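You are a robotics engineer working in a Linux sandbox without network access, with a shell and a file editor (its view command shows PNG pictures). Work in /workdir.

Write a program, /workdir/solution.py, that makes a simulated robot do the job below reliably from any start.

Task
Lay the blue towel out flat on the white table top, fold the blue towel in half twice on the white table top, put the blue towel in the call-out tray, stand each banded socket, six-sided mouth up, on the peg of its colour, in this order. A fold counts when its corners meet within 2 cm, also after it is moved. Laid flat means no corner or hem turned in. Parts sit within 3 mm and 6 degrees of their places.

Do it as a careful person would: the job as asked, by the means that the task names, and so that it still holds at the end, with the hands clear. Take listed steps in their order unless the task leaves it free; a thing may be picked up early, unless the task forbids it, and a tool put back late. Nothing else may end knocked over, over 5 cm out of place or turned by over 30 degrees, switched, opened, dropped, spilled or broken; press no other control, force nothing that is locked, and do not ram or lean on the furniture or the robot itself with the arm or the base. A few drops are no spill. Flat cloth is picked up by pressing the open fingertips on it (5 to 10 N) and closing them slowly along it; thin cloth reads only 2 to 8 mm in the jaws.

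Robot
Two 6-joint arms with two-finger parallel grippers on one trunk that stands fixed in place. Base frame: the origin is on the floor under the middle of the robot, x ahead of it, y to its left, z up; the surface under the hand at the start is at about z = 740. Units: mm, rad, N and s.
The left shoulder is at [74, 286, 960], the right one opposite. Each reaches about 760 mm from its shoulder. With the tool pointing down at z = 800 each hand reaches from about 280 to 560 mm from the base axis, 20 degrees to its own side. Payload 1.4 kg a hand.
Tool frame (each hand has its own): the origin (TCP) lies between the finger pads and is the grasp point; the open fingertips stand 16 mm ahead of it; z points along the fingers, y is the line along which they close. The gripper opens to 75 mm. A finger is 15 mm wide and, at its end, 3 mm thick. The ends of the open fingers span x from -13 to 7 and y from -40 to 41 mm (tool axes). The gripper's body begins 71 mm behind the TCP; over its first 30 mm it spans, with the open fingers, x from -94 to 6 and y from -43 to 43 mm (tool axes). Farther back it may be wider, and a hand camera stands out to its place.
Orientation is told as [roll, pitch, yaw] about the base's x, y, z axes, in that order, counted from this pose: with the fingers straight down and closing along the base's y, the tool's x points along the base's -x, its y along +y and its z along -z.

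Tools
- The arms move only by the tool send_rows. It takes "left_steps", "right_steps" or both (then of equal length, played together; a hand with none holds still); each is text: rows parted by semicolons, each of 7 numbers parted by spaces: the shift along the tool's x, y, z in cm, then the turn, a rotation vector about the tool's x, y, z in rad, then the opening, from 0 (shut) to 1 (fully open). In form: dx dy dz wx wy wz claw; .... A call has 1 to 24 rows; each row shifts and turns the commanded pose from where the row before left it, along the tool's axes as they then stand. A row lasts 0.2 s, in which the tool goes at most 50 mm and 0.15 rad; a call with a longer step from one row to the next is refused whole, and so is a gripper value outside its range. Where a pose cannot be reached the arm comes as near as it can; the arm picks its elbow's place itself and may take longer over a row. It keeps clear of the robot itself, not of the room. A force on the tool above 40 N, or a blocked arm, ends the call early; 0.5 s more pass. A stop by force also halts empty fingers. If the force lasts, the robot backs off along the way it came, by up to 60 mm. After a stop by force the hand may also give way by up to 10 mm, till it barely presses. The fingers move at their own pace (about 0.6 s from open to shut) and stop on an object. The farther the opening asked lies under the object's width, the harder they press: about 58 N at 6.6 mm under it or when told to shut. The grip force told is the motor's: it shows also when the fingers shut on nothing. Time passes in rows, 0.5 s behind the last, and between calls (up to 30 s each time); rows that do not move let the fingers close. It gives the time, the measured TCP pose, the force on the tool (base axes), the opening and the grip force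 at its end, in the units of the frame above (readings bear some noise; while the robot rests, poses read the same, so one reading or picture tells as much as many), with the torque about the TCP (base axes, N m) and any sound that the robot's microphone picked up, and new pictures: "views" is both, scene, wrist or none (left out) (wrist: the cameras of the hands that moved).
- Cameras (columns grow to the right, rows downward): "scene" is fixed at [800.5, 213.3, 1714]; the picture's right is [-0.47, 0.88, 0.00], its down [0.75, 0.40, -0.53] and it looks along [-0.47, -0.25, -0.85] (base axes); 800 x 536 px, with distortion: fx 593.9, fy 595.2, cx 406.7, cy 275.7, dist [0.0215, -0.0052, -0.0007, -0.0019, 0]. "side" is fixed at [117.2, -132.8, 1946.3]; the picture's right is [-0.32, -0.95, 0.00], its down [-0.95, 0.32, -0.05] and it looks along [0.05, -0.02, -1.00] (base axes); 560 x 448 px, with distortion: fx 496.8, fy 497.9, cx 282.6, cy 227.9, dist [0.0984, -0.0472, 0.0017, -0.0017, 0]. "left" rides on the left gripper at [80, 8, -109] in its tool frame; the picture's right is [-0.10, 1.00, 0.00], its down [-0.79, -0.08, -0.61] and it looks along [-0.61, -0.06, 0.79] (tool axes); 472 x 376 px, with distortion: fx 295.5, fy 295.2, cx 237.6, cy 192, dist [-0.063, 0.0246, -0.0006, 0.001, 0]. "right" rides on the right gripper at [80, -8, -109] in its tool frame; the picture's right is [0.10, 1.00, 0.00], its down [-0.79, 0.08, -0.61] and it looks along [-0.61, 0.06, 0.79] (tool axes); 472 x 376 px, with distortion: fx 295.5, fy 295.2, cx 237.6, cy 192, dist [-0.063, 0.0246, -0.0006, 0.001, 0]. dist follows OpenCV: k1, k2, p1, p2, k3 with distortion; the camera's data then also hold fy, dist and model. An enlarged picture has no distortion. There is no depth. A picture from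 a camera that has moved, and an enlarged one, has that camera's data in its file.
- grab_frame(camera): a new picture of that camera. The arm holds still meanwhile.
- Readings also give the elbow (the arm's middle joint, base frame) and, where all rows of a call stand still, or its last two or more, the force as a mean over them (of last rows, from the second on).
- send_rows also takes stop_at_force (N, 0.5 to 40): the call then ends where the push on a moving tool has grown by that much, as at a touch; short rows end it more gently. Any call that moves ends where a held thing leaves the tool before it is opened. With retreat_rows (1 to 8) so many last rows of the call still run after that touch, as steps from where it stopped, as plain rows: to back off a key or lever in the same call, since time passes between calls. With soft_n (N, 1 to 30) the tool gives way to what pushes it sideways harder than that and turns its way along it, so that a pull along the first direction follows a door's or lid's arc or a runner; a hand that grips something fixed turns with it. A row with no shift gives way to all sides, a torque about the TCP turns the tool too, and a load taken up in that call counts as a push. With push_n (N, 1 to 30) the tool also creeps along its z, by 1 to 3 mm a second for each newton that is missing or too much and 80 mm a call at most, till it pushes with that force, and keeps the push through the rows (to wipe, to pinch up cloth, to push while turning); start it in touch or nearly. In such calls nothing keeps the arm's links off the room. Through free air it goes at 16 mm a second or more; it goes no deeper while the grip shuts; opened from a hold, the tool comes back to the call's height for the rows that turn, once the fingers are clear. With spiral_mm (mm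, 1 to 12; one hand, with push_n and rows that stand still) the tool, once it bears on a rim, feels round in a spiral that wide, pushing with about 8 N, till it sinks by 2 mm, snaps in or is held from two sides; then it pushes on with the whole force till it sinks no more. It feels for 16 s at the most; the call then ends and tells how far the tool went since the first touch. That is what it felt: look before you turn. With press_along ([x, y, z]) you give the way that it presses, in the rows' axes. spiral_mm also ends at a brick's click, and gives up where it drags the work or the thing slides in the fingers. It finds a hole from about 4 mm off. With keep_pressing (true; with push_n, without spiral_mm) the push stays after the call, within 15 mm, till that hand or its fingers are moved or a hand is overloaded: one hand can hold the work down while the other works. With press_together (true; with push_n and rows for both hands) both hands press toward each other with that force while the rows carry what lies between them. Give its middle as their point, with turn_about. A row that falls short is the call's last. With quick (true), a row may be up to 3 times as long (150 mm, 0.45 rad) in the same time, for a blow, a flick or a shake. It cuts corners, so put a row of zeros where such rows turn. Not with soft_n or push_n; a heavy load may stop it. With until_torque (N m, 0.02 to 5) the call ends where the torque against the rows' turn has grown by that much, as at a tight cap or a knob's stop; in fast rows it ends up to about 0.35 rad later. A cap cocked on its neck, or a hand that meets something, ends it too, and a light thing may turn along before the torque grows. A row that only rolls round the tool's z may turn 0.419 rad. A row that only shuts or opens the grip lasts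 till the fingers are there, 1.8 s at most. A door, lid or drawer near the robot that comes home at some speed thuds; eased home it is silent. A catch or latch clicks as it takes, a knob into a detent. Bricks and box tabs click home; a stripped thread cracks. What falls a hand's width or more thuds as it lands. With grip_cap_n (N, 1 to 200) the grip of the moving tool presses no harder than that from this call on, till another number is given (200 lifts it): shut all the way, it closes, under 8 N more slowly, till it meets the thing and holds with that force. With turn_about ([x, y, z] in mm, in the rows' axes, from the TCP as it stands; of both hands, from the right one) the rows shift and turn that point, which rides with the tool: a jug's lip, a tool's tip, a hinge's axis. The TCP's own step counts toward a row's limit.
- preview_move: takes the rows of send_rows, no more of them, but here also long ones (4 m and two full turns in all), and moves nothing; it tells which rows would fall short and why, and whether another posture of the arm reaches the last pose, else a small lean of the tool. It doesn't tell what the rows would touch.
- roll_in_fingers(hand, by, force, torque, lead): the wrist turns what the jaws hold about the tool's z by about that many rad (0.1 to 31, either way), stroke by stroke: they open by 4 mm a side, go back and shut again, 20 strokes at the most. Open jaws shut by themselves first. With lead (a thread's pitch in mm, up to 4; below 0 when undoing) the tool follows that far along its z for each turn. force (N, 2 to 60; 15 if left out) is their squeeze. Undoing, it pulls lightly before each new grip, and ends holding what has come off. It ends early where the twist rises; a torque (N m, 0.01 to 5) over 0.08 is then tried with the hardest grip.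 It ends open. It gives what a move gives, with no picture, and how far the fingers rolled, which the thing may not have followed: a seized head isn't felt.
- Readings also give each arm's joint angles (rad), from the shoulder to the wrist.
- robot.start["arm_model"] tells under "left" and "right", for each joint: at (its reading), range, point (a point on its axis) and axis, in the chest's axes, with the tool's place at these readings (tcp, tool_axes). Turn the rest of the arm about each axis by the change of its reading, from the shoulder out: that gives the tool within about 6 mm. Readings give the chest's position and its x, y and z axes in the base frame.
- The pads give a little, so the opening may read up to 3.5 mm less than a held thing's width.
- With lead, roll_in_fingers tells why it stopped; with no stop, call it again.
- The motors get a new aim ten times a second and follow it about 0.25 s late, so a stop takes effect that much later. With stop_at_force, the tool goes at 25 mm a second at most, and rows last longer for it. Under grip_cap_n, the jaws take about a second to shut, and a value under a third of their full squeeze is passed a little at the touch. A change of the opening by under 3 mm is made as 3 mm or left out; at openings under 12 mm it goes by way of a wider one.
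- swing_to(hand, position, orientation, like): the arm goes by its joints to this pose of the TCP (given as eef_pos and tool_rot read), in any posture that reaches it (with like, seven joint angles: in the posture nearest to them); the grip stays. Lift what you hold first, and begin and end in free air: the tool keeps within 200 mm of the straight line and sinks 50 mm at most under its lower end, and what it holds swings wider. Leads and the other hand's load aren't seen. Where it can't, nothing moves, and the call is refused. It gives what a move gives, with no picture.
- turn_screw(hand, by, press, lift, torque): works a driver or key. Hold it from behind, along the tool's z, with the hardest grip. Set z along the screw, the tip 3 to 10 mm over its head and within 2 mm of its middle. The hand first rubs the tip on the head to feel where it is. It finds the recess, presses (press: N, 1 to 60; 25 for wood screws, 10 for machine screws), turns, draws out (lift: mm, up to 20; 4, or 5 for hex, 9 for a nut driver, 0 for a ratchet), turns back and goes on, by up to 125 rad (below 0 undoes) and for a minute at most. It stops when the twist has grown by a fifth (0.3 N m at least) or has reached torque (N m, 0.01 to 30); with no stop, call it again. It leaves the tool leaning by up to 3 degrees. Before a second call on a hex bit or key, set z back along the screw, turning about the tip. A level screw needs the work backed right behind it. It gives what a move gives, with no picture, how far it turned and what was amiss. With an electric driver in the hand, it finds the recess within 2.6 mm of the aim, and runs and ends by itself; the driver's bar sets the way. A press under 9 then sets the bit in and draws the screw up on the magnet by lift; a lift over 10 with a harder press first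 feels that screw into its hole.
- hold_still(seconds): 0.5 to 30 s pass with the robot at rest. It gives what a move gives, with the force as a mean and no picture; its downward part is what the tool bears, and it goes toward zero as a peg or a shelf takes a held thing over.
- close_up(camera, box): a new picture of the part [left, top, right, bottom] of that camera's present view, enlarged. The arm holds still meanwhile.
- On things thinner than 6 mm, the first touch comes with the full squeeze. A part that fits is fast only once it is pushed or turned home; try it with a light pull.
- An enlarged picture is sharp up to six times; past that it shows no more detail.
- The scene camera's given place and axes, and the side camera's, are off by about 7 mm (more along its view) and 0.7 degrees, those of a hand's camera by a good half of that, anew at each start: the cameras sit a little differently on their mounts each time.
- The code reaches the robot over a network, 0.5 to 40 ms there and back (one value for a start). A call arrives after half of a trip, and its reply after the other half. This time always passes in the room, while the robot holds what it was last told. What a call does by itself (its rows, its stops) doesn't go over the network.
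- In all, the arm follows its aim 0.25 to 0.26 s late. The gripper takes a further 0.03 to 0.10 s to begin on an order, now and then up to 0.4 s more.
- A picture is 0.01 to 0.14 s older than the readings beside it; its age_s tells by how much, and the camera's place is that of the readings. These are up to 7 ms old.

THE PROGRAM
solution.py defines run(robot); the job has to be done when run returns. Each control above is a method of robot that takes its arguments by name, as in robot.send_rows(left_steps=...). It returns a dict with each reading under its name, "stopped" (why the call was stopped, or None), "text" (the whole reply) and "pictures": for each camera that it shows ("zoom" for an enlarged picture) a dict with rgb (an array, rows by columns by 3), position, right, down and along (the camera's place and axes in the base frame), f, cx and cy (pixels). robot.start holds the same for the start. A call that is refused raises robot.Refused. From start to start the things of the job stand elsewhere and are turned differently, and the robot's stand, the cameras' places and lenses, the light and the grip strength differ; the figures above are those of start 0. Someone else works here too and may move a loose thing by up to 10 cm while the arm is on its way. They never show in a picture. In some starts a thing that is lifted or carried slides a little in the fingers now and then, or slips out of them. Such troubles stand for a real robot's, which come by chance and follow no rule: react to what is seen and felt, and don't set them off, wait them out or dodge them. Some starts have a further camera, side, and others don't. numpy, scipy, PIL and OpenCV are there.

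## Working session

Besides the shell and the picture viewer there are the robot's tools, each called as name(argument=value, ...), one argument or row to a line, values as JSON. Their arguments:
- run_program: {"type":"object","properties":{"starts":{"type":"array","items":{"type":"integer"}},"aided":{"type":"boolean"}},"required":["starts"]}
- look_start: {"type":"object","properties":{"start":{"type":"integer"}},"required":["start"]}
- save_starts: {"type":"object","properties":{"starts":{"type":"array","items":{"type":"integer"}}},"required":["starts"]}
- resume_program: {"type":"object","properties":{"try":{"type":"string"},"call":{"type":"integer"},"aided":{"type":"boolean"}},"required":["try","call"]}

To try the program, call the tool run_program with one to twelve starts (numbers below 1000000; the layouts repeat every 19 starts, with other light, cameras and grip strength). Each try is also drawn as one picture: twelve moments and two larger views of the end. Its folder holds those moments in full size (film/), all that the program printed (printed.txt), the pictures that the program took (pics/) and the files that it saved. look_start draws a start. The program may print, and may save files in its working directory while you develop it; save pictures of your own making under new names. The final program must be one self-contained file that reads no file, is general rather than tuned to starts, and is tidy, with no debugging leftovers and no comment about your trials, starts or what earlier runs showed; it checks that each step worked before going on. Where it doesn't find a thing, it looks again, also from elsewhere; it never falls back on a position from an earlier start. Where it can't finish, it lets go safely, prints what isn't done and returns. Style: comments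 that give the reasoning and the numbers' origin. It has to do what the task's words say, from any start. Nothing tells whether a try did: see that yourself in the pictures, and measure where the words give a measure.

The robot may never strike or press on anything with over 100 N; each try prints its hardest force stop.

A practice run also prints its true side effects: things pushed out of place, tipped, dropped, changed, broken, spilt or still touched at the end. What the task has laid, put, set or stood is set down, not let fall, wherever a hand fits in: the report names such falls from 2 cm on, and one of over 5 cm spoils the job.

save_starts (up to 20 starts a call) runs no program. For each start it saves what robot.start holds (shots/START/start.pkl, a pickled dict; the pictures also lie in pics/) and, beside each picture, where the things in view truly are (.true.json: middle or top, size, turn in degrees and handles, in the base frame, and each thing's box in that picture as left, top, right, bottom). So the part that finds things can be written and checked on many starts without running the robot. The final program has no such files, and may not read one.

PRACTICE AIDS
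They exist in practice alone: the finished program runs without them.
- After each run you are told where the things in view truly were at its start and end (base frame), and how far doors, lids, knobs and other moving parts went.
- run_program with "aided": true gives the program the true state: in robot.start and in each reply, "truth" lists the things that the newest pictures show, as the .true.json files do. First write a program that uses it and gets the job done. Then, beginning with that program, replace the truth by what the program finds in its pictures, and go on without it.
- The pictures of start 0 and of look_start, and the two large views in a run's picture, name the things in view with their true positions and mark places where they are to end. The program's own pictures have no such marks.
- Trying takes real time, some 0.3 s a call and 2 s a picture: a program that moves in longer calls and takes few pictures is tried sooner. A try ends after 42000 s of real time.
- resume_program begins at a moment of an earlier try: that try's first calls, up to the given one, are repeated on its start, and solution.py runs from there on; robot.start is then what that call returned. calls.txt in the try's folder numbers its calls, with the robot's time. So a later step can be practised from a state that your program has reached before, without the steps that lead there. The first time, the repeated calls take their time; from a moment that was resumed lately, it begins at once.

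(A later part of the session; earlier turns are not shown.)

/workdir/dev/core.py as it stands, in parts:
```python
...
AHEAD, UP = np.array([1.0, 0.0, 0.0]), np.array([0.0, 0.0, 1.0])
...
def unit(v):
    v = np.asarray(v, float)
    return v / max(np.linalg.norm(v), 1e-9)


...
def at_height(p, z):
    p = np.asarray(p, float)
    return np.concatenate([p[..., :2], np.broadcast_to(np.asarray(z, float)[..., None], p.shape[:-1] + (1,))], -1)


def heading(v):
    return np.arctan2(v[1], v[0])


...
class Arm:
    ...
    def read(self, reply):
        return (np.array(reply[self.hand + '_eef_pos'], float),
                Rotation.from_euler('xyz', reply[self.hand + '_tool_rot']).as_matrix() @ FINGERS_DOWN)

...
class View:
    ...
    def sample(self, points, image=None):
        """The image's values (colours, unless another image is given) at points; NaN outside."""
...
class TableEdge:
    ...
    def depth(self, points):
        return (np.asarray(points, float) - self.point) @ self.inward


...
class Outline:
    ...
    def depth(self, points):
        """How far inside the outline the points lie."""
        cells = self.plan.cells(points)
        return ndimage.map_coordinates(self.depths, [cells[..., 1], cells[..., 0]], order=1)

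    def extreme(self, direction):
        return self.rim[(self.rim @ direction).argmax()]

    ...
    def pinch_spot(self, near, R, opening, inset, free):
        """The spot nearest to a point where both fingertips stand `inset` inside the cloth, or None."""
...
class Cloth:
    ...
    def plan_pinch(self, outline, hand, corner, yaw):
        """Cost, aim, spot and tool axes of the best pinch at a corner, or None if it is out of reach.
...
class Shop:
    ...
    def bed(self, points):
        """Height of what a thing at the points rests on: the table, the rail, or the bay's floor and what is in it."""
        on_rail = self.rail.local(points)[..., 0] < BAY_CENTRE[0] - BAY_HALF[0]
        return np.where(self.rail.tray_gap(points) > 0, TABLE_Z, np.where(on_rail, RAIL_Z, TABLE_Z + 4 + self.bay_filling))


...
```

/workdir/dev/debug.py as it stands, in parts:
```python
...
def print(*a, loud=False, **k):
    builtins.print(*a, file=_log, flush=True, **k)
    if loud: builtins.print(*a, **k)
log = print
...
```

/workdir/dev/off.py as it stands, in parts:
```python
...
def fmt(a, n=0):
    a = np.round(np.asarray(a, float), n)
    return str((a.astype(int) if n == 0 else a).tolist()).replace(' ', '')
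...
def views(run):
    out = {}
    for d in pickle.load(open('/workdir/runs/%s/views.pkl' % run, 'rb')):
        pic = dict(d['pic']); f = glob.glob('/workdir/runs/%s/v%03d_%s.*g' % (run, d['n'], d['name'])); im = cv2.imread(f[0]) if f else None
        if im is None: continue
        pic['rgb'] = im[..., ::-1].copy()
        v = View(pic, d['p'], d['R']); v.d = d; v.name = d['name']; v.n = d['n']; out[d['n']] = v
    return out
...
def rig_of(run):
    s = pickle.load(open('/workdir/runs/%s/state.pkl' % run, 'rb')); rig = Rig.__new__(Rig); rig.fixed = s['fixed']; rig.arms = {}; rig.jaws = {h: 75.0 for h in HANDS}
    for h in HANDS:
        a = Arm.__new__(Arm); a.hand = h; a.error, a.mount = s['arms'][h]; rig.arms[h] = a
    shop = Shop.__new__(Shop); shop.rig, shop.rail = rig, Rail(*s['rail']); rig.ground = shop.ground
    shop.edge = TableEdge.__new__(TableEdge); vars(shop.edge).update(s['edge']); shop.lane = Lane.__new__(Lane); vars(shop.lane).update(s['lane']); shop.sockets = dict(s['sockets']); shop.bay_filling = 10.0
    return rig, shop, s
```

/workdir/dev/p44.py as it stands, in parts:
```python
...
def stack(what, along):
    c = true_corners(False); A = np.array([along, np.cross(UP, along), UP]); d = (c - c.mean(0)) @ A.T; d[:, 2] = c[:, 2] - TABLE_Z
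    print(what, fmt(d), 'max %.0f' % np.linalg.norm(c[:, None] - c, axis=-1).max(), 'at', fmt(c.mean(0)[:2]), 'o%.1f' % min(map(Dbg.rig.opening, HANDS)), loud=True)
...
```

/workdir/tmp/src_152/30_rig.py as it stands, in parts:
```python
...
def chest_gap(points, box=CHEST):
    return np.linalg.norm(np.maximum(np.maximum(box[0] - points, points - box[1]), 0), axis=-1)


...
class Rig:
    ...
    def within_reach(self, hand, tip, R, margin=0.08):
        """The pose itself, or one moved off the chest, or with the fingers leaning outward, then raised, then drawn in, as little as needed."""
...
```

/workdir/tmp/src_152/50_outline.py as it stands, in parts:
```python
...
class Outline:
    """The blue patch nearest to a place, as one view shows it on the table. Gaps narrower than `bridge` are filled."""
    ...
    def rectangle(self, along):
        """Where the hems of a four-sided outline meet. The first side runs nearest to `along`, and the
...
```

View /workdir/tmp/a.png

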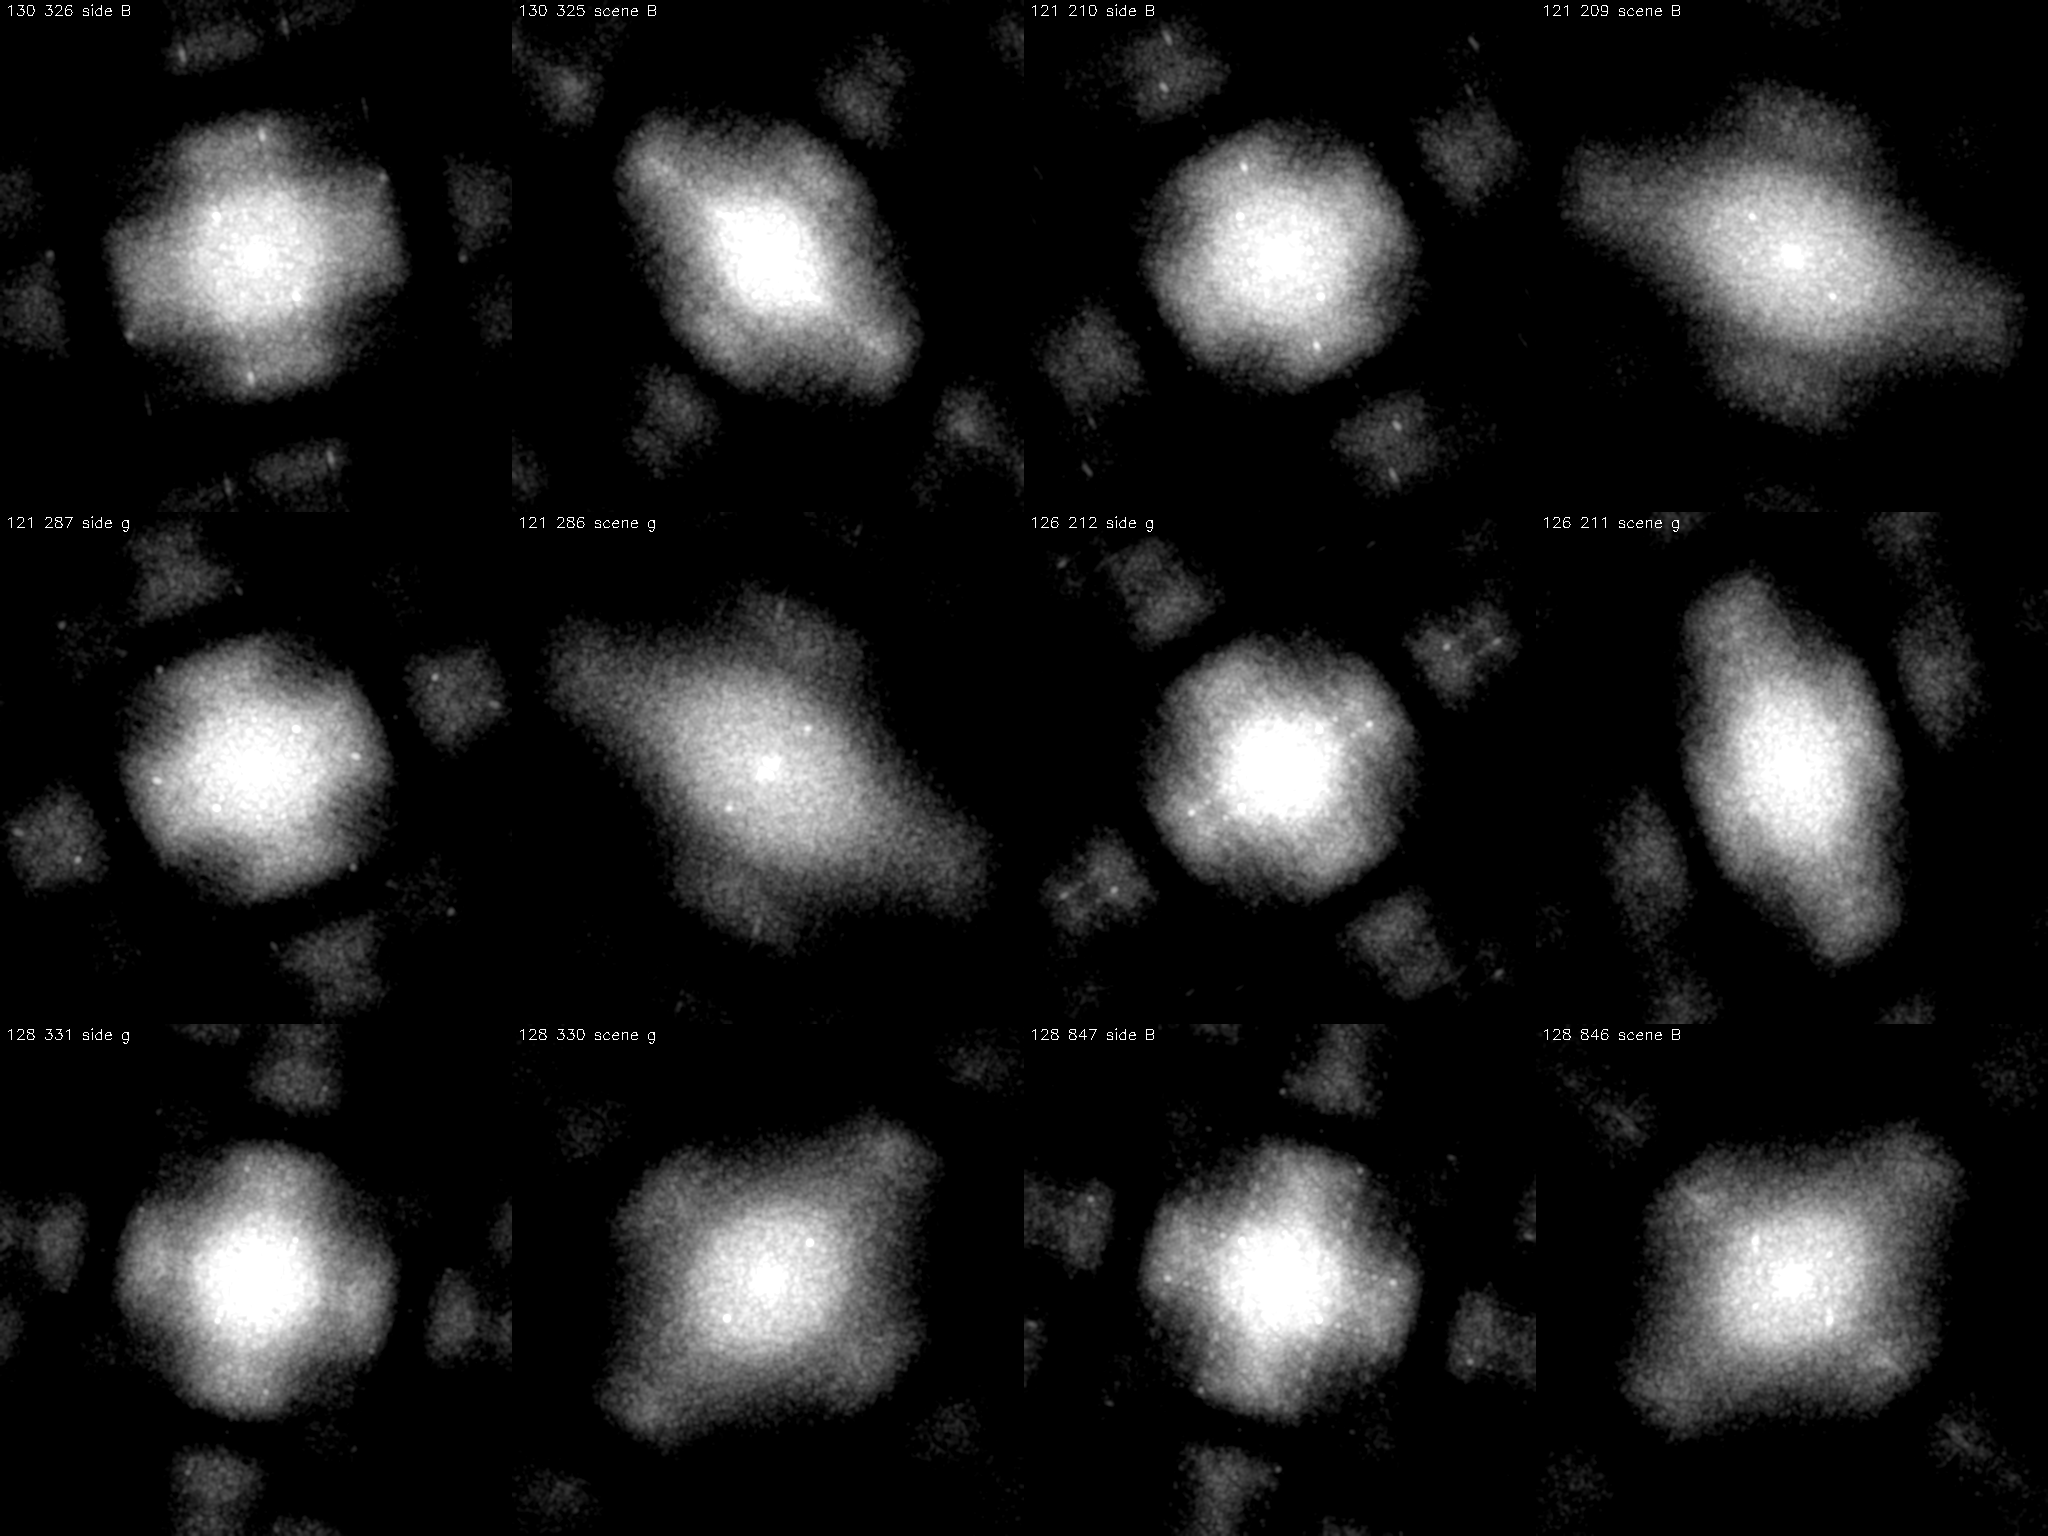

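```bash
cd /workdir/dev; cat ../src/50_outline.py; cat > s13.py <<'EOF'
from off import *
from multiprocessing import Pool
def twill(o, along, sigma, period=6.4):
    box=o.rectangle(along); a=unit(box[1]-box[0])
    u,w=np.mgrid[40:390,25:135]
    g=np.log(o.view.sample(box[0]+u[...,None]*a+w[...,None]*np.cross(UP,a)).mean(2)); g=np.clip(np.nan_to_num(g-cv2.GaussianBlur(g,(0,0),2)),-.03,.03)
    P=[np.mean(np.abs(ndimage.gaussian_filter(g*np.exp(2j*np.pi*(u+s*w)/period),sigma))**2) for s in (-1,1)]
    return np.log(P[0]/P[1])
def one(run):
    V=views(run); rig,shop,s=rig_of(run); lane=shop.lane; out=[]
    L=open('/workdir/runs/%s/log.txt'%run).read().split('\n')
    for i,l in enumerate(L):
        if l.startswith('survey at'): n=int(l.split()[2])
        if l.startswith('flat?') and float(l.split()[5])>0.5:
            r=[]
            for k in (n,n-1):
                v=V.get(k)
                if v is None or v.name not in('side','scene') or v.d['corners'] is None: continue
                c=v.d['corners']; A=np.array([lane.side,lane.out]); nl=int(np.argmax(((c-c.mean(0))@A.T)@(-1,-1)))
                o=Outline(v,c.mean(0),440,shop.rail.covers)
                if o.found: r.append([twill(o,lane.side,s) for s in (10,18,30)])
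            if len(r)==2: out.append((run,n,float(l.split()[5]),nl%2,r))
    return out
runs=[d.split('/')[-2] for d in glob.glob('/workdir/runs/15[26]_*/views.pkl')+glob.glob('/workdir/runs/147_*/views.pkl')]
R=sum(Pool(8).map(one,runs),[]); pickle.dump(R,open('/workdir/tmp/tw.pkl','wb'))
for lo,hi in((.5,.8),(.8,1.1)):
    S=[r for r in R if lo<r[2]<=hi]; x=np.array([np.array(r[4])*(1-2*r[3]) for r in S]); print(lo,len(S))
    for j in range(3):
        for name,y in(('side',x[:,0,j]),('scene',x[:,1,j]),('sum',x[:,:,j].sum(1))): print(' ',j,name,'wrong',(y<0).sum(),np.percentile(y,[0,5,25,50]).round(2).tolist())
    print([(r[:3],np.round(y,1)) for r,y in zip(S,x[:,:,1].sum(1)) if y<0.3])
EOF
nproc; time python3 s13.py
```

```text
# ----------------------------------------------------------------------------------------------
# The towel's outline on the table
# ----------------------------------------------------------------------------------------------

TOWEL_LONG, TOWEL_SHORT = 432.0, 294.0  # measured on the flat towel
TOWEL_DIAGONAL = np.hypot(TOWEL_LONG, TOWEL_SHORT)
TOWEL_AREA = TOWEL_LONG * TOWEL_SHORT
CLOTH_Z = TABLE_Z + 2.0


def balanced(view, blur):
    """The picture's logarithm, without the colour cast that its grey parts show."""
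    light = np.log(cv2.GaussianBlur(view.rgb.astype(np.float32), (0, 0), blur) + 6)
    cast = light - light[..., 2:]
    grey = (np.abs(cast) < [0.35, 0.2, 1]).all(-1) & (light[..., 1] > np.log(50))
    return light - np.median(cast[grey], 0) if grey.any() else light


def blueness(view):
    """About 0.5 on the towel, 0.25 in its sheen and 0 on the table."""
    r, g, b = np.moveaxis(balanced(view, 0.7), -1, 0)
    return np.minimum(0.55 * (b - r), 1.2 * (b - g))


class Corner:
    """A bend of the outline, with the ways that its sides run. `trust` tells how much it looks like a true corner."""

    def __init__(self, point, sides, trust):
        self.point, self.sides, self.trust = point, sides, trust


class Outline:
    """The blue patch nearest to a place, as one view shows it on the table. Gaps narrower than `bridge` are filled."""

    def __init__(self, view, near, half, tray, least_area=8000.0, bridge=1):
        self.view = view
        self.plan = Plan(at_height(near, CLOTH_Z), half, 1.0)
        points = self.plan.points()
        values = view.sample(points, blueness(view))
        blue = cv2.morphologyEx(np.uint8((np.nan_to_num(values) > 0.17) & ~tray(points)), cv2.MORPH_OPEN, np.ones((3, 3), np.uint8))
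        blue = cv2.morphologyEx(blue, cv2.MORPH_CLOSE, cv2.getStructuringElement(cv2.MORPH_ELLIPSE, (bridge, bridge)))
        patches = [c[:, 0] for c in cv2.findContours(blue, cv2.RETR_EXTERNAL, cv2.CHAIN_APPROX_NONE)[0]
                   if cv2.contourArea(c) > least_area]
        self.found = bool(patches)
        if not self.found:
            return
        patch = min(patches, key=lambda c: dist(self.plan.place(c), near).min())
        self.mask = cv2.fillPoly(np.zeros_like(blue), [patch], 1)
        self.depths = cv2.distanceTransform(np.pad(self.mask, 1), cv2.DIST_L2, 5)[1:-1, 1:-1]
        self.area = float(self.mask.sum())
        rim = self.plan.place(patch)
        length = np.r_[0, np.cumsum(dist(rim, np.roll(rim, -1, 0)))]
        closed = np.vstack([rim, rim[:1]])
        self.rim = np.stack([np.interp(np.arange(0, length[-1], 1.05), length, c) for c in closed.T], 1)  # about 1 mm apart
        self.middle = self.plan.place(np.argwhere(self.mask).mean(0)[::-1])

    def depth(self, points):
        """How far inside the outline the points lie."""
        cells = self.plan.cells(points)
        return ndimage.map_coordinates(self.depths, [cells[..., 1], cells[..., 0]], order=1)

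    def extreme(self, direction):
        return self.rim[(self.rim @ direction).argmax()]

    def corners(self, jutting=True):
        """The points that jut out, or else the notches. A true corner is a sharp right angle between
        straight hems; the end of a fold seldom is."""
        rim = ndimage.gaussian_filter1d(self.rim, 1.0, axis=0, mode='wrap')
        before, after = np.roll(rim, 22, 0) - rim, np.roll(rim, -22, 0) - rim
        angle = np.arccos(np.clip((before * after).sum(1) / np.linalg.norm(before, axis=1) / np.linalg.norm(after, axis=1), -1, 1))
        tips = np.flatnonzero((angle == ndimage.minimum_filter1d(angle, 35, mode='wrap')) & (angle < 2.5)
                              & ((self.depth(rim + (before + after) / 3) > 0.5) == jutting))
        corners = []
        for tip in tips:
            lines = [rim[(tip + way * np.arange(5, 36)) % len(rim)] for way in (-1, 1)]
            sides = [unit(line[-8:].mean(0) - line[:8].mean(0)) for line in lines]
            bow = sum(np.cross(line - line.mean(0), side)[:, 2].std() for line, side in zip(lines, sides))
            along = np.linalg.lstsq(np.stack([sides[0], -sides[1]], 1), lines[1].mean(0) - lines[0].mean(0), rcond=None)[0]
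            apex = lines[0].mean(0) + along[0] * sides[0]
            blunt = dist(apex, self.rim).min()
            skew = np.degrees(np.arcsin(np.clip(sides[0] @ sides[1], -1, 1)))
            trust = 1 / (1 + (skew / 14) ** 2 + (bow / 1.5) ** 2 + (blunt / 4) ** 2)
            corners.append(Corner(apex if blunt < 4 else rim[tip], sides, trust))
        return corners

    def dark_lines(self, start, way, along, across):
        """A strip of points, and how much each looks like a thin dark line that runs along the strip."""
        points = start + along[:, None, None] * way + across[:, None] * np.cross(UP, way)
        light = np.log(10 + np.nan_to_num(self.view.sample(points))[..., 2])
        return points, ndimage.gaussian_filter(light, (2.5, 1.5), order=(0, 2))

    def runs_under(self, corner, held):
        """Whether the hem from a corner toward a held one passes under another. Where two hems cross,
        the outline has a notch, from which only the upper one runs on as a line."""
        def strength(notch, way):
            strips = (self.dark_lines(notch, rot(turn * UP) @ way, np.arange(10.0, 70), np.arange(-12.0, 13))[1] for turn in np.arange(-0.2, 0.21, 0.025))
            return max(strip[:, 8:-8].mean(0).max() for strip in strips)

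        for notch in self.corners(jutting=False):
            back = unit(corner - notch.point)
            other, own = sorted(notch.sides, key=lambda side: side @ back)
            if own @ back > 0.95 and back @ unit(at_height(corner - held, 0)) > 0.9 and dist(notch.point, held) > 110:
                log('notch', fmt(notch.point), '%.4f %.4f' % (strength(notch.point, -own), strength(notch.point, -other)))
                return strength(notch.point, -other) > strength(notch.point, -own)
        return False

    def hem_evidence(self, corner, held):
        """The share of the way from a corner to a held one along which a hem can be followed.

        A hem shows as the outline, or as a thin dark line where it lies on cloth; under cloth it does not show.
        """
        along, across = np.arange(0, dist(held, corner) - 110), np.arange(-60.0, 61)  # the grip crumples the rest
        points, line = self.dark_lines(corner, unit(at_height(held - corner, 0)), along, across)
        depth = self.depth(points)
        grain = np.median(np.abs(line[depth > 5])) + 1e-6 if (depth > 5).any() else 1.0
        shown = np.where(depth > 5, np.clip(line / grain / 3 - 0.7, 0, 1), depth > 0)
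        best = np.where(np.abs(across) < 8, 0.0, -np.inf)
        for row in shown[:len(shown) // 4 * 4].reshape(-1, 4, len(across)).mean(1):  # the path may veer by 2 mm in 4
            best = row + ndimage.grey_dilation(best, structure=-0.12 * np.abs(np.arange(-2, 3)))
        return best.max() / (len(along) // 4)

    def sharpest_line(self, place, reach=100, inset=17, percent=99.3):
        """The steepest change of brightness, as a share a millimetre, near a place but farther in than hems may lie.
        Smooth cloth gives 0.01 to 0.02, the edge of a flap 0.04 or more."""
        points = self.plan.points()
        slope = ndimage.gaussian_gradient_magnitude(np.log(10 + np.nan_to_num(self.view.sample(points))[..., 2]), 1.5)
        return np.percentile(np.r_[0, slope[(self.depths > inset) & (dist(points, place) < reach)]], percent)

    def roughness(self, hem):
        """How fast the brightness changes along a row of points, about 1 mm apart, just to the left of them. It peaks on a ridge."""
        points = hem + np.arange(12, 40)[:, None, None] * np.cross(UP, unit(hem[-1] - hem[0]))
        slope = ndimage.gaussian_filter(np.log(10 + np.nan_to_num(self.view.sample(points))).mean(-1), 2, order=(0, 1))
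        return ndimage.gaussian_filter1d((np.abs(slope) * (self.depth(points) > 7)).mean(0), 13, mode='constant')

    def rectangle(self, along):
        """Where the hems of a four-sided outline meet. The first side runs nearest to `along`, and the
        third corner lies to the left of it."""
        box = at_height(cv2.boxPoints(cv2.minAreaRect(self.rim[:, :2].astype(np.float32))), CLOTH_Z)
        if np.cross(box[1] - box[0], box[2] - box[1])[2] < 0:
            box = box[::-1]
        box = np.roll(box, -np.argmax([unit(b - a) @ along for a, b in zip(box, np.roll(box, -1, 0))]), 0)
        corners = []
        for k, corner in enumerate(box):
            ways = unit(box[k - 1] - corner), unit(box[(k + 1) % 4] - corner)
            u, v = ((self.rim - corner) @ way for way in ways)
            hems = u[(v > 20) & (v < 75) & (u < v)], v[(u > 20) & (u < 75) & (v < u)]
            corners.append(corner + sum(way * (np.median(hem) if len(hem) else 0) for way, hem in zip(ways, hems)))
        return np.array(corners)

    def pinch_spot(self, near, R, opening, inset, free):
        """The spot nearest to a point where both fingertips stand `inset` inside the cloth, or None."""
        spots = Plan(at_height(near, CLOTH_Z), 100, 2.0).points().reshape(-1, 3)
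        half = R[:, 1] * (opening + 3) / 2  # a fingertip is 3 mm thick and 15 wide
        wide = np.cross(R[:, 1], UP) * 7.5
        spots = spots[np.minimum.reduce([self.depth(spots + k * half + j * wide) for k in (-1, 0, 1) for j in (-1, 1)]) >= inset]
        behind = -R[:, 2] * 35 / -R[2, 2]  # where the fingers pass the height of a socket
        spots = spots[np.all([free(spots + k * half + j * behind) for k in (-1, 1) for j in (0, 1)], 0)]
        return spots[dist(spots, near).argmin()] if len(spots) else None

    def as_seen(self, spot, view, clear):
        """Where a hand's camera shows a spot of this outline, or None if the towel has been moved."""
        rim = ndimage.gaussian_filter1d(self.rim, 3.0, axis=0, mode='wrap')
        normals = np.cross(np.roll(rim, -4, 0) - np.roll(rim, 4, 0), UP)[::4]
        rim, normals = rim[::4], normals / np.linalg.norm(normals, axis=1, keepdims=True)
        normals *= np.sign(np.mean(self.depth(rim - 4 * normals) - self.depth(rim + 4 * normals)))
        across = np.arange(-20, 20.1, 0.5)
        lines = rim[:, None] + normals[:, None] * across[:, None]
        shown = clear(lines).all(1) & (dist(rim, view.p) < 2 * (view.p[2] - CLOTH_Z))  # flatter sights are too unsure
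        if shown.sum() < 20:
            return None
        rim, normals = rim[shown], normals[shown]
        profiles = np.nan_to_num(view.sample(lines[shown], blueness(view)))
        offset, fall = peak_of(-ndimage.gaussian_filter1d(profiles, 2.0, order=1, axis=1), across)
        found, nadir = rim + normals * offset[:, None], at_height(view.p, CLOTH_Z)
        spread = np.array([8.0, 8.0, 0.02, 0.012])  # shift, turn, and scale from an error in the camera's height

        def misfit(x):
            placed = spot + (rim - spot) @ rot([0, 0, x[2]]).T + [x[0], x[1], 0]
            return np.r_[((nadir + (placed - nadir) * (1 + x[3]) - found) * normals).sum(1) * (fall > 0.01) / 2, x / spread]

        fit = least_squares(misfit, np.zeros(4), loss='soft_l1', x_scale=spread)
        agree = (np.abs(fit.fun[:-4]) < 2) & (fall > 0.01)
        log('as_seen', fmt(fit.x, 3), len(agree), '%.2f' % agree.mean())
        return spot + [fit.x[0], fit.x[1], 0] if agree.mean() > 0.6 else None


def hanging_cloth(view):
    """The towel's tip is often as pale with sheen as the sky in a window, so pale pixels count only next to deep blue."""
    blue = blueness(view)
    return ndimage.binary_dilation(ndimage.binary_opening(blue > 0.22), iterations=14, mask=blue > 0.11)


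def lowest_point(views, held, clear_of_fingers):
    """The lowest point of the cloth that hangs from `held`, carved from a hand camera's views, or None.

    A single view gives no depth; the cloth is then taken to hang straight under the hand.
    """
    cell = 3.0
    points = Plan(at_height(held, 0), 135, cell).points() + np.arange(held[2] - 545, held[2] - 110, cell)[:, None, None, None] * UP
    cloth, seen = np.ones(points.shape[:-1], bool), 0
    for view in views:
        blue = view.sample(points, ndimage.maximum_filter(np.float32(hanging_cloth(view)), 5))
        clear = clear_of_fingers(view, points)
        cloth &= ~clear | (blue > 0.5)
        seen = seen + clear
    if len(views) == 1:
        cloth &= np.abs((points - held) @ unit(at_height(held - views[0].p, 0))) < 6
    parts, count = ndimage.label(cloth & (seen >= min(len(views), 3)), np.ones((3, 3, 3)))
    if not count:
        return None
    sizes = np.bincount(parts.ravel())
    towel = points[(parts > 0) & (sizes[parts] > 0.1 * sizes[1:].max())]
    bottom = towel[:, 2].min()
    tip = towel[towel[:, 2].argmin()]
    return at_height(towel[(towel[:, 2] < bottom + 20) & (dist(towel, tip) < 25)].mean(0), bottom + cell)
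2
0.5 163
  0 side wrong 12 [-2.11, -0.06, 0.63, 1.16]
  0 scene wrong 38 [-3.3, -1.37, 0.17, 1.1]
  0 sum wrong 12 [-5.41, -1.1, 1.22, 2.19]
  1 side wrong 9 [-2.61, -0.11, 0.92, 1.45]
  1 scene wrong 31 [-3.79, -1.57, 0.27, 1.5]
  1 sum wrong 13 [-6.4, -0.98, 1.69, 3.08]
  2 side wrong 12 [-2.8, -0.25, 0.94, 1.68]
  2 scene wrong 30 [-3.98, -1.59, 0.46, 1.71]
  2 sum wrong 15 [-6.78, -1.14, 1.73, 3.52]
[(('152_start54', 359, 0.505), np.float64(-6.4)), (('152_start57', 672, 0.648), np.float64(-0.1)), (('156_start130', 140, 0.531), np.float64(-3.3)), (('152_start56', 437, 0.534), np.float64(0.1)), (('152_start89', 278, 0.549), np.float64(-1.9)), (('147_start89', 570, 0.694), np.float64(-2.2)), (('147_start41', 372, 0.735), np.float64(0.1)), (('147_start41', 611, 0.684), np.float64(-2.6)), (('147_start57', 391, 0.552), np.float64(-1.3)), (('147_start57', 473, 0.598), np.float64(-0.2)), (('147_start48', 128, 0.56), np.float64(-1.9)), (('147_start44', 237, 0.666), np.float64(-0.8)), (('147_start50', 335, 0.639), np.float64(-1.0)), (('147_start50', 419, 0.556), np.float64(-0.4)), (('147_start50', 580, 0.771), np.float64(-1.6))]
0.8 262
  0 side wrong 15 [-0.84, -0.05, 0.74, 1.33]
  0 scene wrong 42 [-2.0, -1.16, 0.34, 1.56]
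  0 sum wrong 18 [-1.46, -0.23, 1.7, 2.51]
  1 side wrong 15 [-1.0, -0.05, 0.8, 1.65]
  1 scene wrong 43 [-2.19, -1.1, 0.5, 1.84]
  1 sum wrong 18 [-1.84, -0.62, 2.06, 3.21]
  2 side wrong 22 [-1.21, -0.22, 0.81, 1.81]
  2 scene wrong 41 [-2.19, -1.2, 0.54, 1.93]
  2 sum wrong 18 [-1.96, -0.71, 2.18, 3.35]
[(('152_start54', 643, 0.912), np.float64(-0.6)), (('156_start123', 287, 0.922), np.float64(0.1)), (('156_start125', 531, 0.844), np.float64(0.2)), (('152_start66', 508, 0.909), np.float64(0.1)), (('147_start89', 344, 0.882), np.float64(-0.8)), (('147_start89', 363, 0.89), np.float64(-0.1)), (('147_start83', 294, 0.847), np.float64(-0.8)), (('147_start83', 608, 0.904), np.float64(-1.7)), (('147_start83', 610, 0.904), np.float64(-1.8)), (('147_start43', 268, 0.928), np.float64(-0.7)), (('147_start43', 355, 0.832), np.float64(-0.1)), (('147_start57', 254, 0.876), np.float64(-0.8)), (('147_start57', 256, 0.877), np.float64(-1.1)), (('147_start57', 288, 0.931), np.float64(0.1)), (('147_start57', 307, 0.982), np.float64(-0.3)), (('147_start57', 341, 0.828), np.float64(-0.7)), (('147_start57', 507, 0.878), np.float64(-0.7)), (('147_start57', 526, 0.891), np.float64(-1.5)), (('147_start57', 528, 0.892), np.float64(-1.5)), (('147_start50', 451, 0.823), np.float64(-0.8)), (('147_start50', 537, 0.883), np.float64(-0.7)), (('147_start50', 546, 0.883), np.float64(-0.6))]
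real	1m0.442s
user	1m49.907s
sys	0m7.951s
```

```bash
cd /workdir/dev; python3 - <<'EOF'
s=open('s13.py').read()
a=s.index('def twill'); z=s.index('def one')
s=s[:a]+'''def twill(o, along):
    box=o.rectangle(along); a=unit(box[1]-box[0])
    u,w=np.mgrid[20:412,20:274]; pts=box[0]+u[...,None]*a+w[...,None]*np.cross(UP,a)
    return np.float16(np.nan_to_num(o.view.sample(pts))), o.depth(pts)>15
'''+s[z:]
s=s.replace('[twill(o,lane.side,s) for s in (10,18,30)]','twill(o,lane.side)').replace('Pool(8)','Pool(2)')
s=s[:s.index('for lo,hi')]
open('s13.py','w').write(s)
EOF
time python3 s13.py; cat > s14.py <<'EOF'
from off import *
R=pickle.load(open('/workdir/tmp/tw.pkl','rb')); u,w=np.mgrid[20:412,20:274]
W={(p,s):np.float32(np.stack([f(2*np.pi*(u+s*w)/p) for f in (np.cos,np.sin)],-1)) for s in (-1,1) for p in (6.4,)}
def tw(d,sigma,mode):
    rgb,inside=d; g=np.log(10+np.float32(rgb).mean(2)); g=cv2.GaussianBlur(g,(0,0),0.8)-cv2.GaussianBlur(g,(0,0),1.3)
    if mode: g=np.sign(g)
    P=[(cv2.GaussianBlur(g[...,None]*W[6.4,s],(0,0),sigma)**2).sum(-1)[inside] for s in (-1,1)]
    return np.log(P[0]/P[1]).mean() if mode<2 else np.log(P[0].mean()/P[1].mean())
K=[(12,0),(20,0),(12,1),(20,1),(20,2)]
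for lo,hi in((.55,.8),(.8,.96),(.96,1.1)):
    S=[r for r in R if lo<r[2]<=hi]; x=np.array([[[tw(d,*k)*(1-2*r[3]) for k in K] for d in r[4]] for r in S]); print(lo,len(S))
    for j,k in enumerate(K):
        print(' ',k,*['%s wrong %d %s'%(name,(y<0).sum(),np.percentile(y,[0,5,25,50]).round(1).astype(float).round(1).tolist()) for name,y in(('side',x[:,0,j]),('scene',x[:,1,j]),('sum',x[:,:,j].sum(1)))])
    print([(r[:3],round(float(y),1)) for r,y in zip(S,x[:,:,3].sum(1)) if y<0.3])
EOF
time python3 s14.py
```

```text
0.55 147
  (12, 0) side wrong 13 [-1.4, -0.2, 0.7, 1.2] scene wrong 36 [-2.7, -1.6, 0.1, 1.1] sum wrong 16 [-3.0, -1.0, 1.0, 2.1]
  (20, 0) side wrong 11 [-1.9, -0.2, 0.8, 1.5] scene wrong 34 [-2.6, -1.8, 0.2, 1.3] sum wrong 10 [-3.6, -0.5, 1.4, 2.7]
  (12, 1) side wrong 12 [-1.3, -0.2, 0.6, 1.1] scene wrong 37 [-2.1, -1.4, -0.0, 1.1] sum wrong 17 [-2.7, -0.5, 0.9, 2.0]
  (20, 1) side wrong 9 [-1.8, -0.1, 0.7, 1.3] scene wrong 36 [-2.2, -1.6, 0.1, 1.2] sum wrong 12 [-3.3, -0.4, 1.2, 2.5]
  (20, 2) side wrong 8 [-1.5, 0.0, 0.8, 1.4] scene wrong 27 [-2.2, -1.4, 0.4, 1.4] sum wrong 9 [-3.0, -0.1, 1.7, 2.8]
[(('152_start54', 141, 0.557), 0.2), (('152_start54', 170, 0.561), -0.5), (('152_start57', 672, 0.648), -1.0), (('156_start126', 181, 0.61), 0.1), (('152_start83', 313, 0.616), -0.4), (('147_start89', 425, 0.6), 0.2), (('147_start89', 434, 0.6), -0.5), (('147_start89', 570, 0.694), -3.3), (('147_start41', 372, 0.735), -0.0), (('147_start41', 611, 0.684), -2.1), (('147_start57', 391, 0.552), -2.3), (('147_start57', 473, 0.598), -1.5), (('147_start48', 128, 0.56), -0.3), (('147_start44', 237, 0.666), -0.0), (('147_start50', 335, 0.639), -0.2), (('147_start50', 419, 0.556), 0.1), (('147_start50', 580, 0.771), 0.2)]
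0.8 117
  (12, 0) side wrong 9 [-0.6, -0.4, 0.5, 1.1] scene wrong 22 [-2.1, -1.4, 0.5, 1.6] sum wrong 17 [-1.8, -0.8, 1.4, 2.5]
  (20, 0) side wrong 11 [-0.7, -0.2, 0.4, 0.9] scene wrong 24 [-2.1, -1.5, 0.3, 1.2] sum wrong 19 [-1.7, -1.0, 0.9, 2.4]
  (12, 1) side wrong 12 [-0.6, -0.3, 0.4, 0.9] scene wrong 22 [-1.8, -1.1, 0.3, 1.5] sum wrong 17 [-1.8, -0.6, 1.2, 2.3]
  (20, 1) side wrong 14 [-1.0, -0.4, 0.3, 0.7] scene wrong 24 [-1.9, -1.2, 0.3, 1.0] sum wrong 16 [-1.8, -0.8, 0.6, 2.2]
  (20, 2) side wrong 13 [-0.7, -0.4, 0.3, 0.8] scene wrong 22 [-1.7, -1.1, 0.5, 1.3] sum wrong 16 [-1.4, -0.7, 1.0, 2.5]
[(('152_start54', 643, 0.912), -0.8), (('152_start41', 291, 0.878), 0.2), (('156_start123', 287, 0.922), 0.1), (('156_start125', 531, 0.844), 0.3), (('152_start52', 222, 0.882), 0.1), (('152_start66', 508, 0.909), 0.1), (('152_start66', 523, 0.909), 0.3), (('152_start66', 659, 0.848), -0.1), (('147_start89', 288, 0.83), 0.0), (('147_start89', 344, 0.882), 0.1), (('147_start89', 363, 0.89), 0.3), (('147_start83', 294, 0.847), -0.6), (('147_start83', 608, 0.904), -0.2), (('147_start83', 610, 0.904), -0.3), (('147_start43', 268, 0.928), -0.5), (('147_start43', 355, 0.832), -1.0), (('147_start57', 254, 0.876), -0.6), (('147_start57', 256, 0.877), -0.9), (('147_start57', 288, 0.931), -0.9), (('147_start57', 341, 0.828), 0.1), (('147_start57', 507, 0.878), -0.7), (('147_start57', 526, 0.891), -1.2), (('147_start57', 528, 0.892), -0.8), (('147_start50', 451, 0.823), -1.8), (('147_start50', 537, 0.883), -0.8), (('147_start50', 546, 0.883), -0.8)]
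0.96 145
  (12, 0) side wrong 3 [-0.5, 0.3, 1.5, 2.2] scene wrong 9 [-1.5, -0.2, 1.2, 2.3] sum wrong 0 [0.3, 2.0, 3.0, 3.8]
  (20, 0) side wrong 3 [-0.4, 0.5, 1.9, 2.6] scene wrong 9 [-1.4, -0.1, 1.4, 2.6] sum wrong 0 [0.1, 2.1, 3.4, 4.6]
  (12, 1) side wrong 4 [-0.5, 0.2, 1.2, 1.9] scene wrong 9 [-1.4, -0.2, 1.0, 2.2] sum wrong 0 [0.2, 1.8, 2.7, 3.4]
  (20, 1) side wrong 5 [-0.5, 0.3, 1.5, 2.2] scene wrong 8 [-1.2, -0.1, 1.3, 2.5] sum wrong 0 [0.1, 2.0, 3.1, 4.2]
  (20, 2) side wrong 5 [-0.4, 0.3, 1.5, 2.1] scene wrong 7 [-0.7, 0.4, 1.4, 2.4] sum wrong 0 [0.9, 2.2, 3.2, 3.9]
[(('147_start57', 309, 0.982), 0.1)]
real	0m42.848s
user	1m13.738s
sys	0m4.572s

real	0m59.709s
user	0m59.655s
sys	0m0.244s
```

```bash
cd /workdir/dev; cat > s15.py <<'EOF'
from off import *
for run,n,m in (('156_start121',210,214),('156_start121',219,223),('156_start119',846,850)):
    V=views(run); rig,shop,s=rig_of(run); lane=shop.lane; C=Cloth(shop); rig.arm_gap=lambda p:999
    v=V[n]; o=Outline(v,v.d['corners'].mean(0),440,shop.rail.covers)
    ends=[o.extreme(-lane.out+w*lane.side) for w in(-1,1)]
    cost,corner,spot,R=C.plan_pinch(o,'left',ends[0],heading(ends[1]-ends[0]))
    print(run,fmt(ends[0]),'aim',fmt(corner),'spot',fmt(spot),fmt(R[:,2],2),'chest',chest_gap(spot))
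    view=V[m]; near=Outline(view,spot,130,shop.rail.covers,least_area=1200,bridge=31)
    exact=near.pinch_spot(corner,R,48,9,shop.free_for_fingers); print(' exact',fmt(exact))
    pose=rig.within_reach('left',at_height(exact,shop.bed(exact)),R,margin=0.04); print(' pose',fmt(pose[0]),np.linalg.norm(pose[0]-spot))
EOF
python3 s15.py; grep -n "def within_reach" -A16 ../src/30_rig.py;  grep -n "def least_lean" -A10 ../src/30_rig.py; grep -n "def room" -A14 ../src/30_rig.py; grep -B12 "LAY outward False" ../runs/156_start119/log.txt | head -40 | cut -c1-150
```

```text
156_start121 [200,-157,742] aim [252,-175,742] spot [252,-175,742] [-0.02,-0.15,-0.99] chest 104.40397805143617
 exact [248,-187,742]
 pose [248,-187,776] 36.27671429443411
156_start121 [200,-157,742] aim [252,-175,742] spot [252,-175,742] [-0.02,-0.15,-0.99] chest 104.26725940644879
 exact [252,-187,742]
 pose [252,-187,740] 12.165525060596439
156_start119 [204,-237,742] aim [246,-251,742] spot [246,-251,742] [-0.0,-0.39,-0.92] chest 99.54308283183911
 exact [246,-255,742]
 pose [246,-255,740] 4.47213595499958
293:    def within_reach(self, hand, tip, R, margin=0.08):
294-        """The pose itself, or one moved off the chest, or with the fingers leaning outward, then raised, then drawn in, as little as needed."""
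295-        for ahead in range(0, 45 if chest_gap(tip) < 100 else 1, 4):
296-            if self.room(hand, tip + ahead * AHEAD, R, self.jaws[hand]) > margin:
297-                return tip + ahead * AHEAD, R
298-        outward = unit(at_height(tip - SHOULDER[hand], 0))
299-        for short in (0, 25, 50, 100):
300-            for rise in range(0, 100, 12):
301-                for lean in np.arange(0, 1.5, 0.05):
302-                    pose = tip + rise * UP - short * outward, rot(np.cross(outward, UP) * lean) @ R
303-                    if self.room(hand, *pose, self.jaws[hand]) > margin:
304-                        return pose
305-        return tip, R
306-
307-    def reached(self, hand, tip):
308-        return np.linalg.norm(self.tip(hand) - tip) < 15  # the soft joints rest up to a centimetre off (task)
309-
329:    def least_lean(self, hand, points, yaw):
330-        """The least lean with which level jaws reach all the points, or None."""
331-        for lean in list(np.arange(0, 0.85, 0.05)) + [-0.1, -0.2, -0.3]:
332-            if all(self.room(hand, point, aim(yaw, lean)) > 0.06 for point in points):
333-                return lean
334-        return None
112:    def room(self, hand, tip, R, opening=FULL_OPENING):
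113-        """How freely the hand takes the pose: rad to a joint's stop, with 100 mm to chest or table counted as 1."""
114-        q = self.joints_at(hand, tip, R)
115-        joints = min((q - JOINT_LOW).min(), (JOINT_HIGH - q).min())
116-        if joints < 0:
117-            return joints
118-        points, guard = hull(tip, R), np.inf
119-        if points[:, 0].min() < GUARDED[1, 0] + 100:  # the robot goes by its motors' readings
120-            guard = guard_gap(*motor_pose(hand, q))
121-        mast = dist(tip - 257 * R[:, 2], [0, 0]) - 130  # the wrist must stay off the post between the shoulders
122-        shoulder = min(dist(part[part[:, 2] < 1050], SHOULDER[hand]).min(initial=200) - least  # and the hand off its arm's foot
123-                       for part, least in ((points, 70), (hull(tip, R, JAW_SLIDES), 97)))
124-        low = np.vstack([points, hull(tip, R, FINGER_BASES + np.sign(FINGER_BASES) * [0, opening / 2, 0])])
125-        gap = min(guard, chest_gap(points).min(), (low[:, 2] - self.ground(low)).min(), mast, shoulder)
126-        return min(joints, gap / 100)
  #112 t177 r9 r [377,-247,1309] F[0,2,2] o3.2 g50 
  #113 t178 r3 l [274,60,1040] F[1,-1,2] o75.0 g0 
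  #116 t181 r6 l [393,-58,1044] F[-4,1,0] o75.0 g0 
  #119 t184 r6 l [218,-146,1042] F[0,0,0] o75.0 g0 
  #122 t187 r4 l [289,-68,1015] F[0,0,2] o75.0 g0 
lowest [336,-141,1016]
     towel [[379,-233,1026],[381,-172,1024],[371,-183,1282],[407,-265,1270]] 0.09 top 1357.0 apart ['90', '264']
  #125 t190 r7 l [347,-164,1037] F[-1,2,0] o75.0 g0 
  #126 t192 r5 l [347,-165,1036] F[0,0,1] o0.0 g39 
  #127 t194 r3 l [347,-165,1036] F[1,1,0] o75.0 g0 
  #128 t196 r7 l [269,-27,1031] F[1,-3,-1] o75.0 g0 
  #129 t197 r3 r [376,-245,1310] F[0,-1,0] o3.2 g50 
LAY outward False
--
  #689 t1258 r2 l [442,-266,773] F[4,-7,-2] o47.6 g0 | r [441,-636,764] F[-1,1,0] o47.8 g0 
  #690 t1260 r3 l [442,-266,823] F[0,-1,-3] o47.6 g0 | r [442,-637,814] F[7,-7,-2] o47.8 g0 
  #691 t1262 r7 l [442,-268,1079] F[2,-2,0] o74.6 g0 | r [441,-637,1081] F[7,-6,5] o74.8 g0 
  #692 t1267 r24 l [278,581,961] F[4,4,1] o74.6 g0 | r [45,-663,976] F[-1,-5,2] o74.8 g0 
  #693 t1269 r10 l [-98,573,940] F[0,-1,-1] o74.6 g0 | r [-97,-572,940] F[1,0,2] o74.8 g0 
survey at 695 1
     towel [[313,-253,743],[455,-259,741],[477,-654,742],[275,-651,743]] 0.61 top 774.0 apart ['202', '433']
diagonals -13.6
flat? short by [51,93,26,106] area 0.603 blunt [5,1,1,7] turn True
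near hem [[283,-273,742],[274,-649,742]] 376 outward
  #696 t1275 r24 l [395,138,884] F[3,0,0] o74.6 g0 
  #697 t1278 r11 l [318,-240,808] F[0,-1,0] o74.6 g0 
LAY outward False
  #700 t1281 r7 l [317,-239,1076] F[5,-8,3] o74.6 g0 
  #701 t1286 r24 l [227,540,961] F[2,3,2] o74.6 g0 
  #702 t1288 r9 l [-100,570,937] F[3,-5,-1] o74.6 g0 
survey at 704 1
     towel [[313,-253,743],[455,-259,741],[477,-654,742],[275,-651,743]] 0.61 top 774.0 apart ['202', '433']
diagonals -14.1
flat? short by [51,93,25,106] area 0.603 blunt [5,1,2,7] turn True
near hem [[282,-274,742],[274,-649,742]] 375 None
  #705 t1294 r24 l [394,141,882] F[-4,0,-1] o74.6 g0 
  #706 t1297 r11 l [320,-236,804] F[-1,0,0] o74.6 g0 
LAY outward False
  #709 t1300 r7 l [320,-235,1077] F[4,-8,4] o74.6 g0 
  #710 t1305 r24 l [225,541,961] F[-1,-1,-1] o74.6 g0 
```

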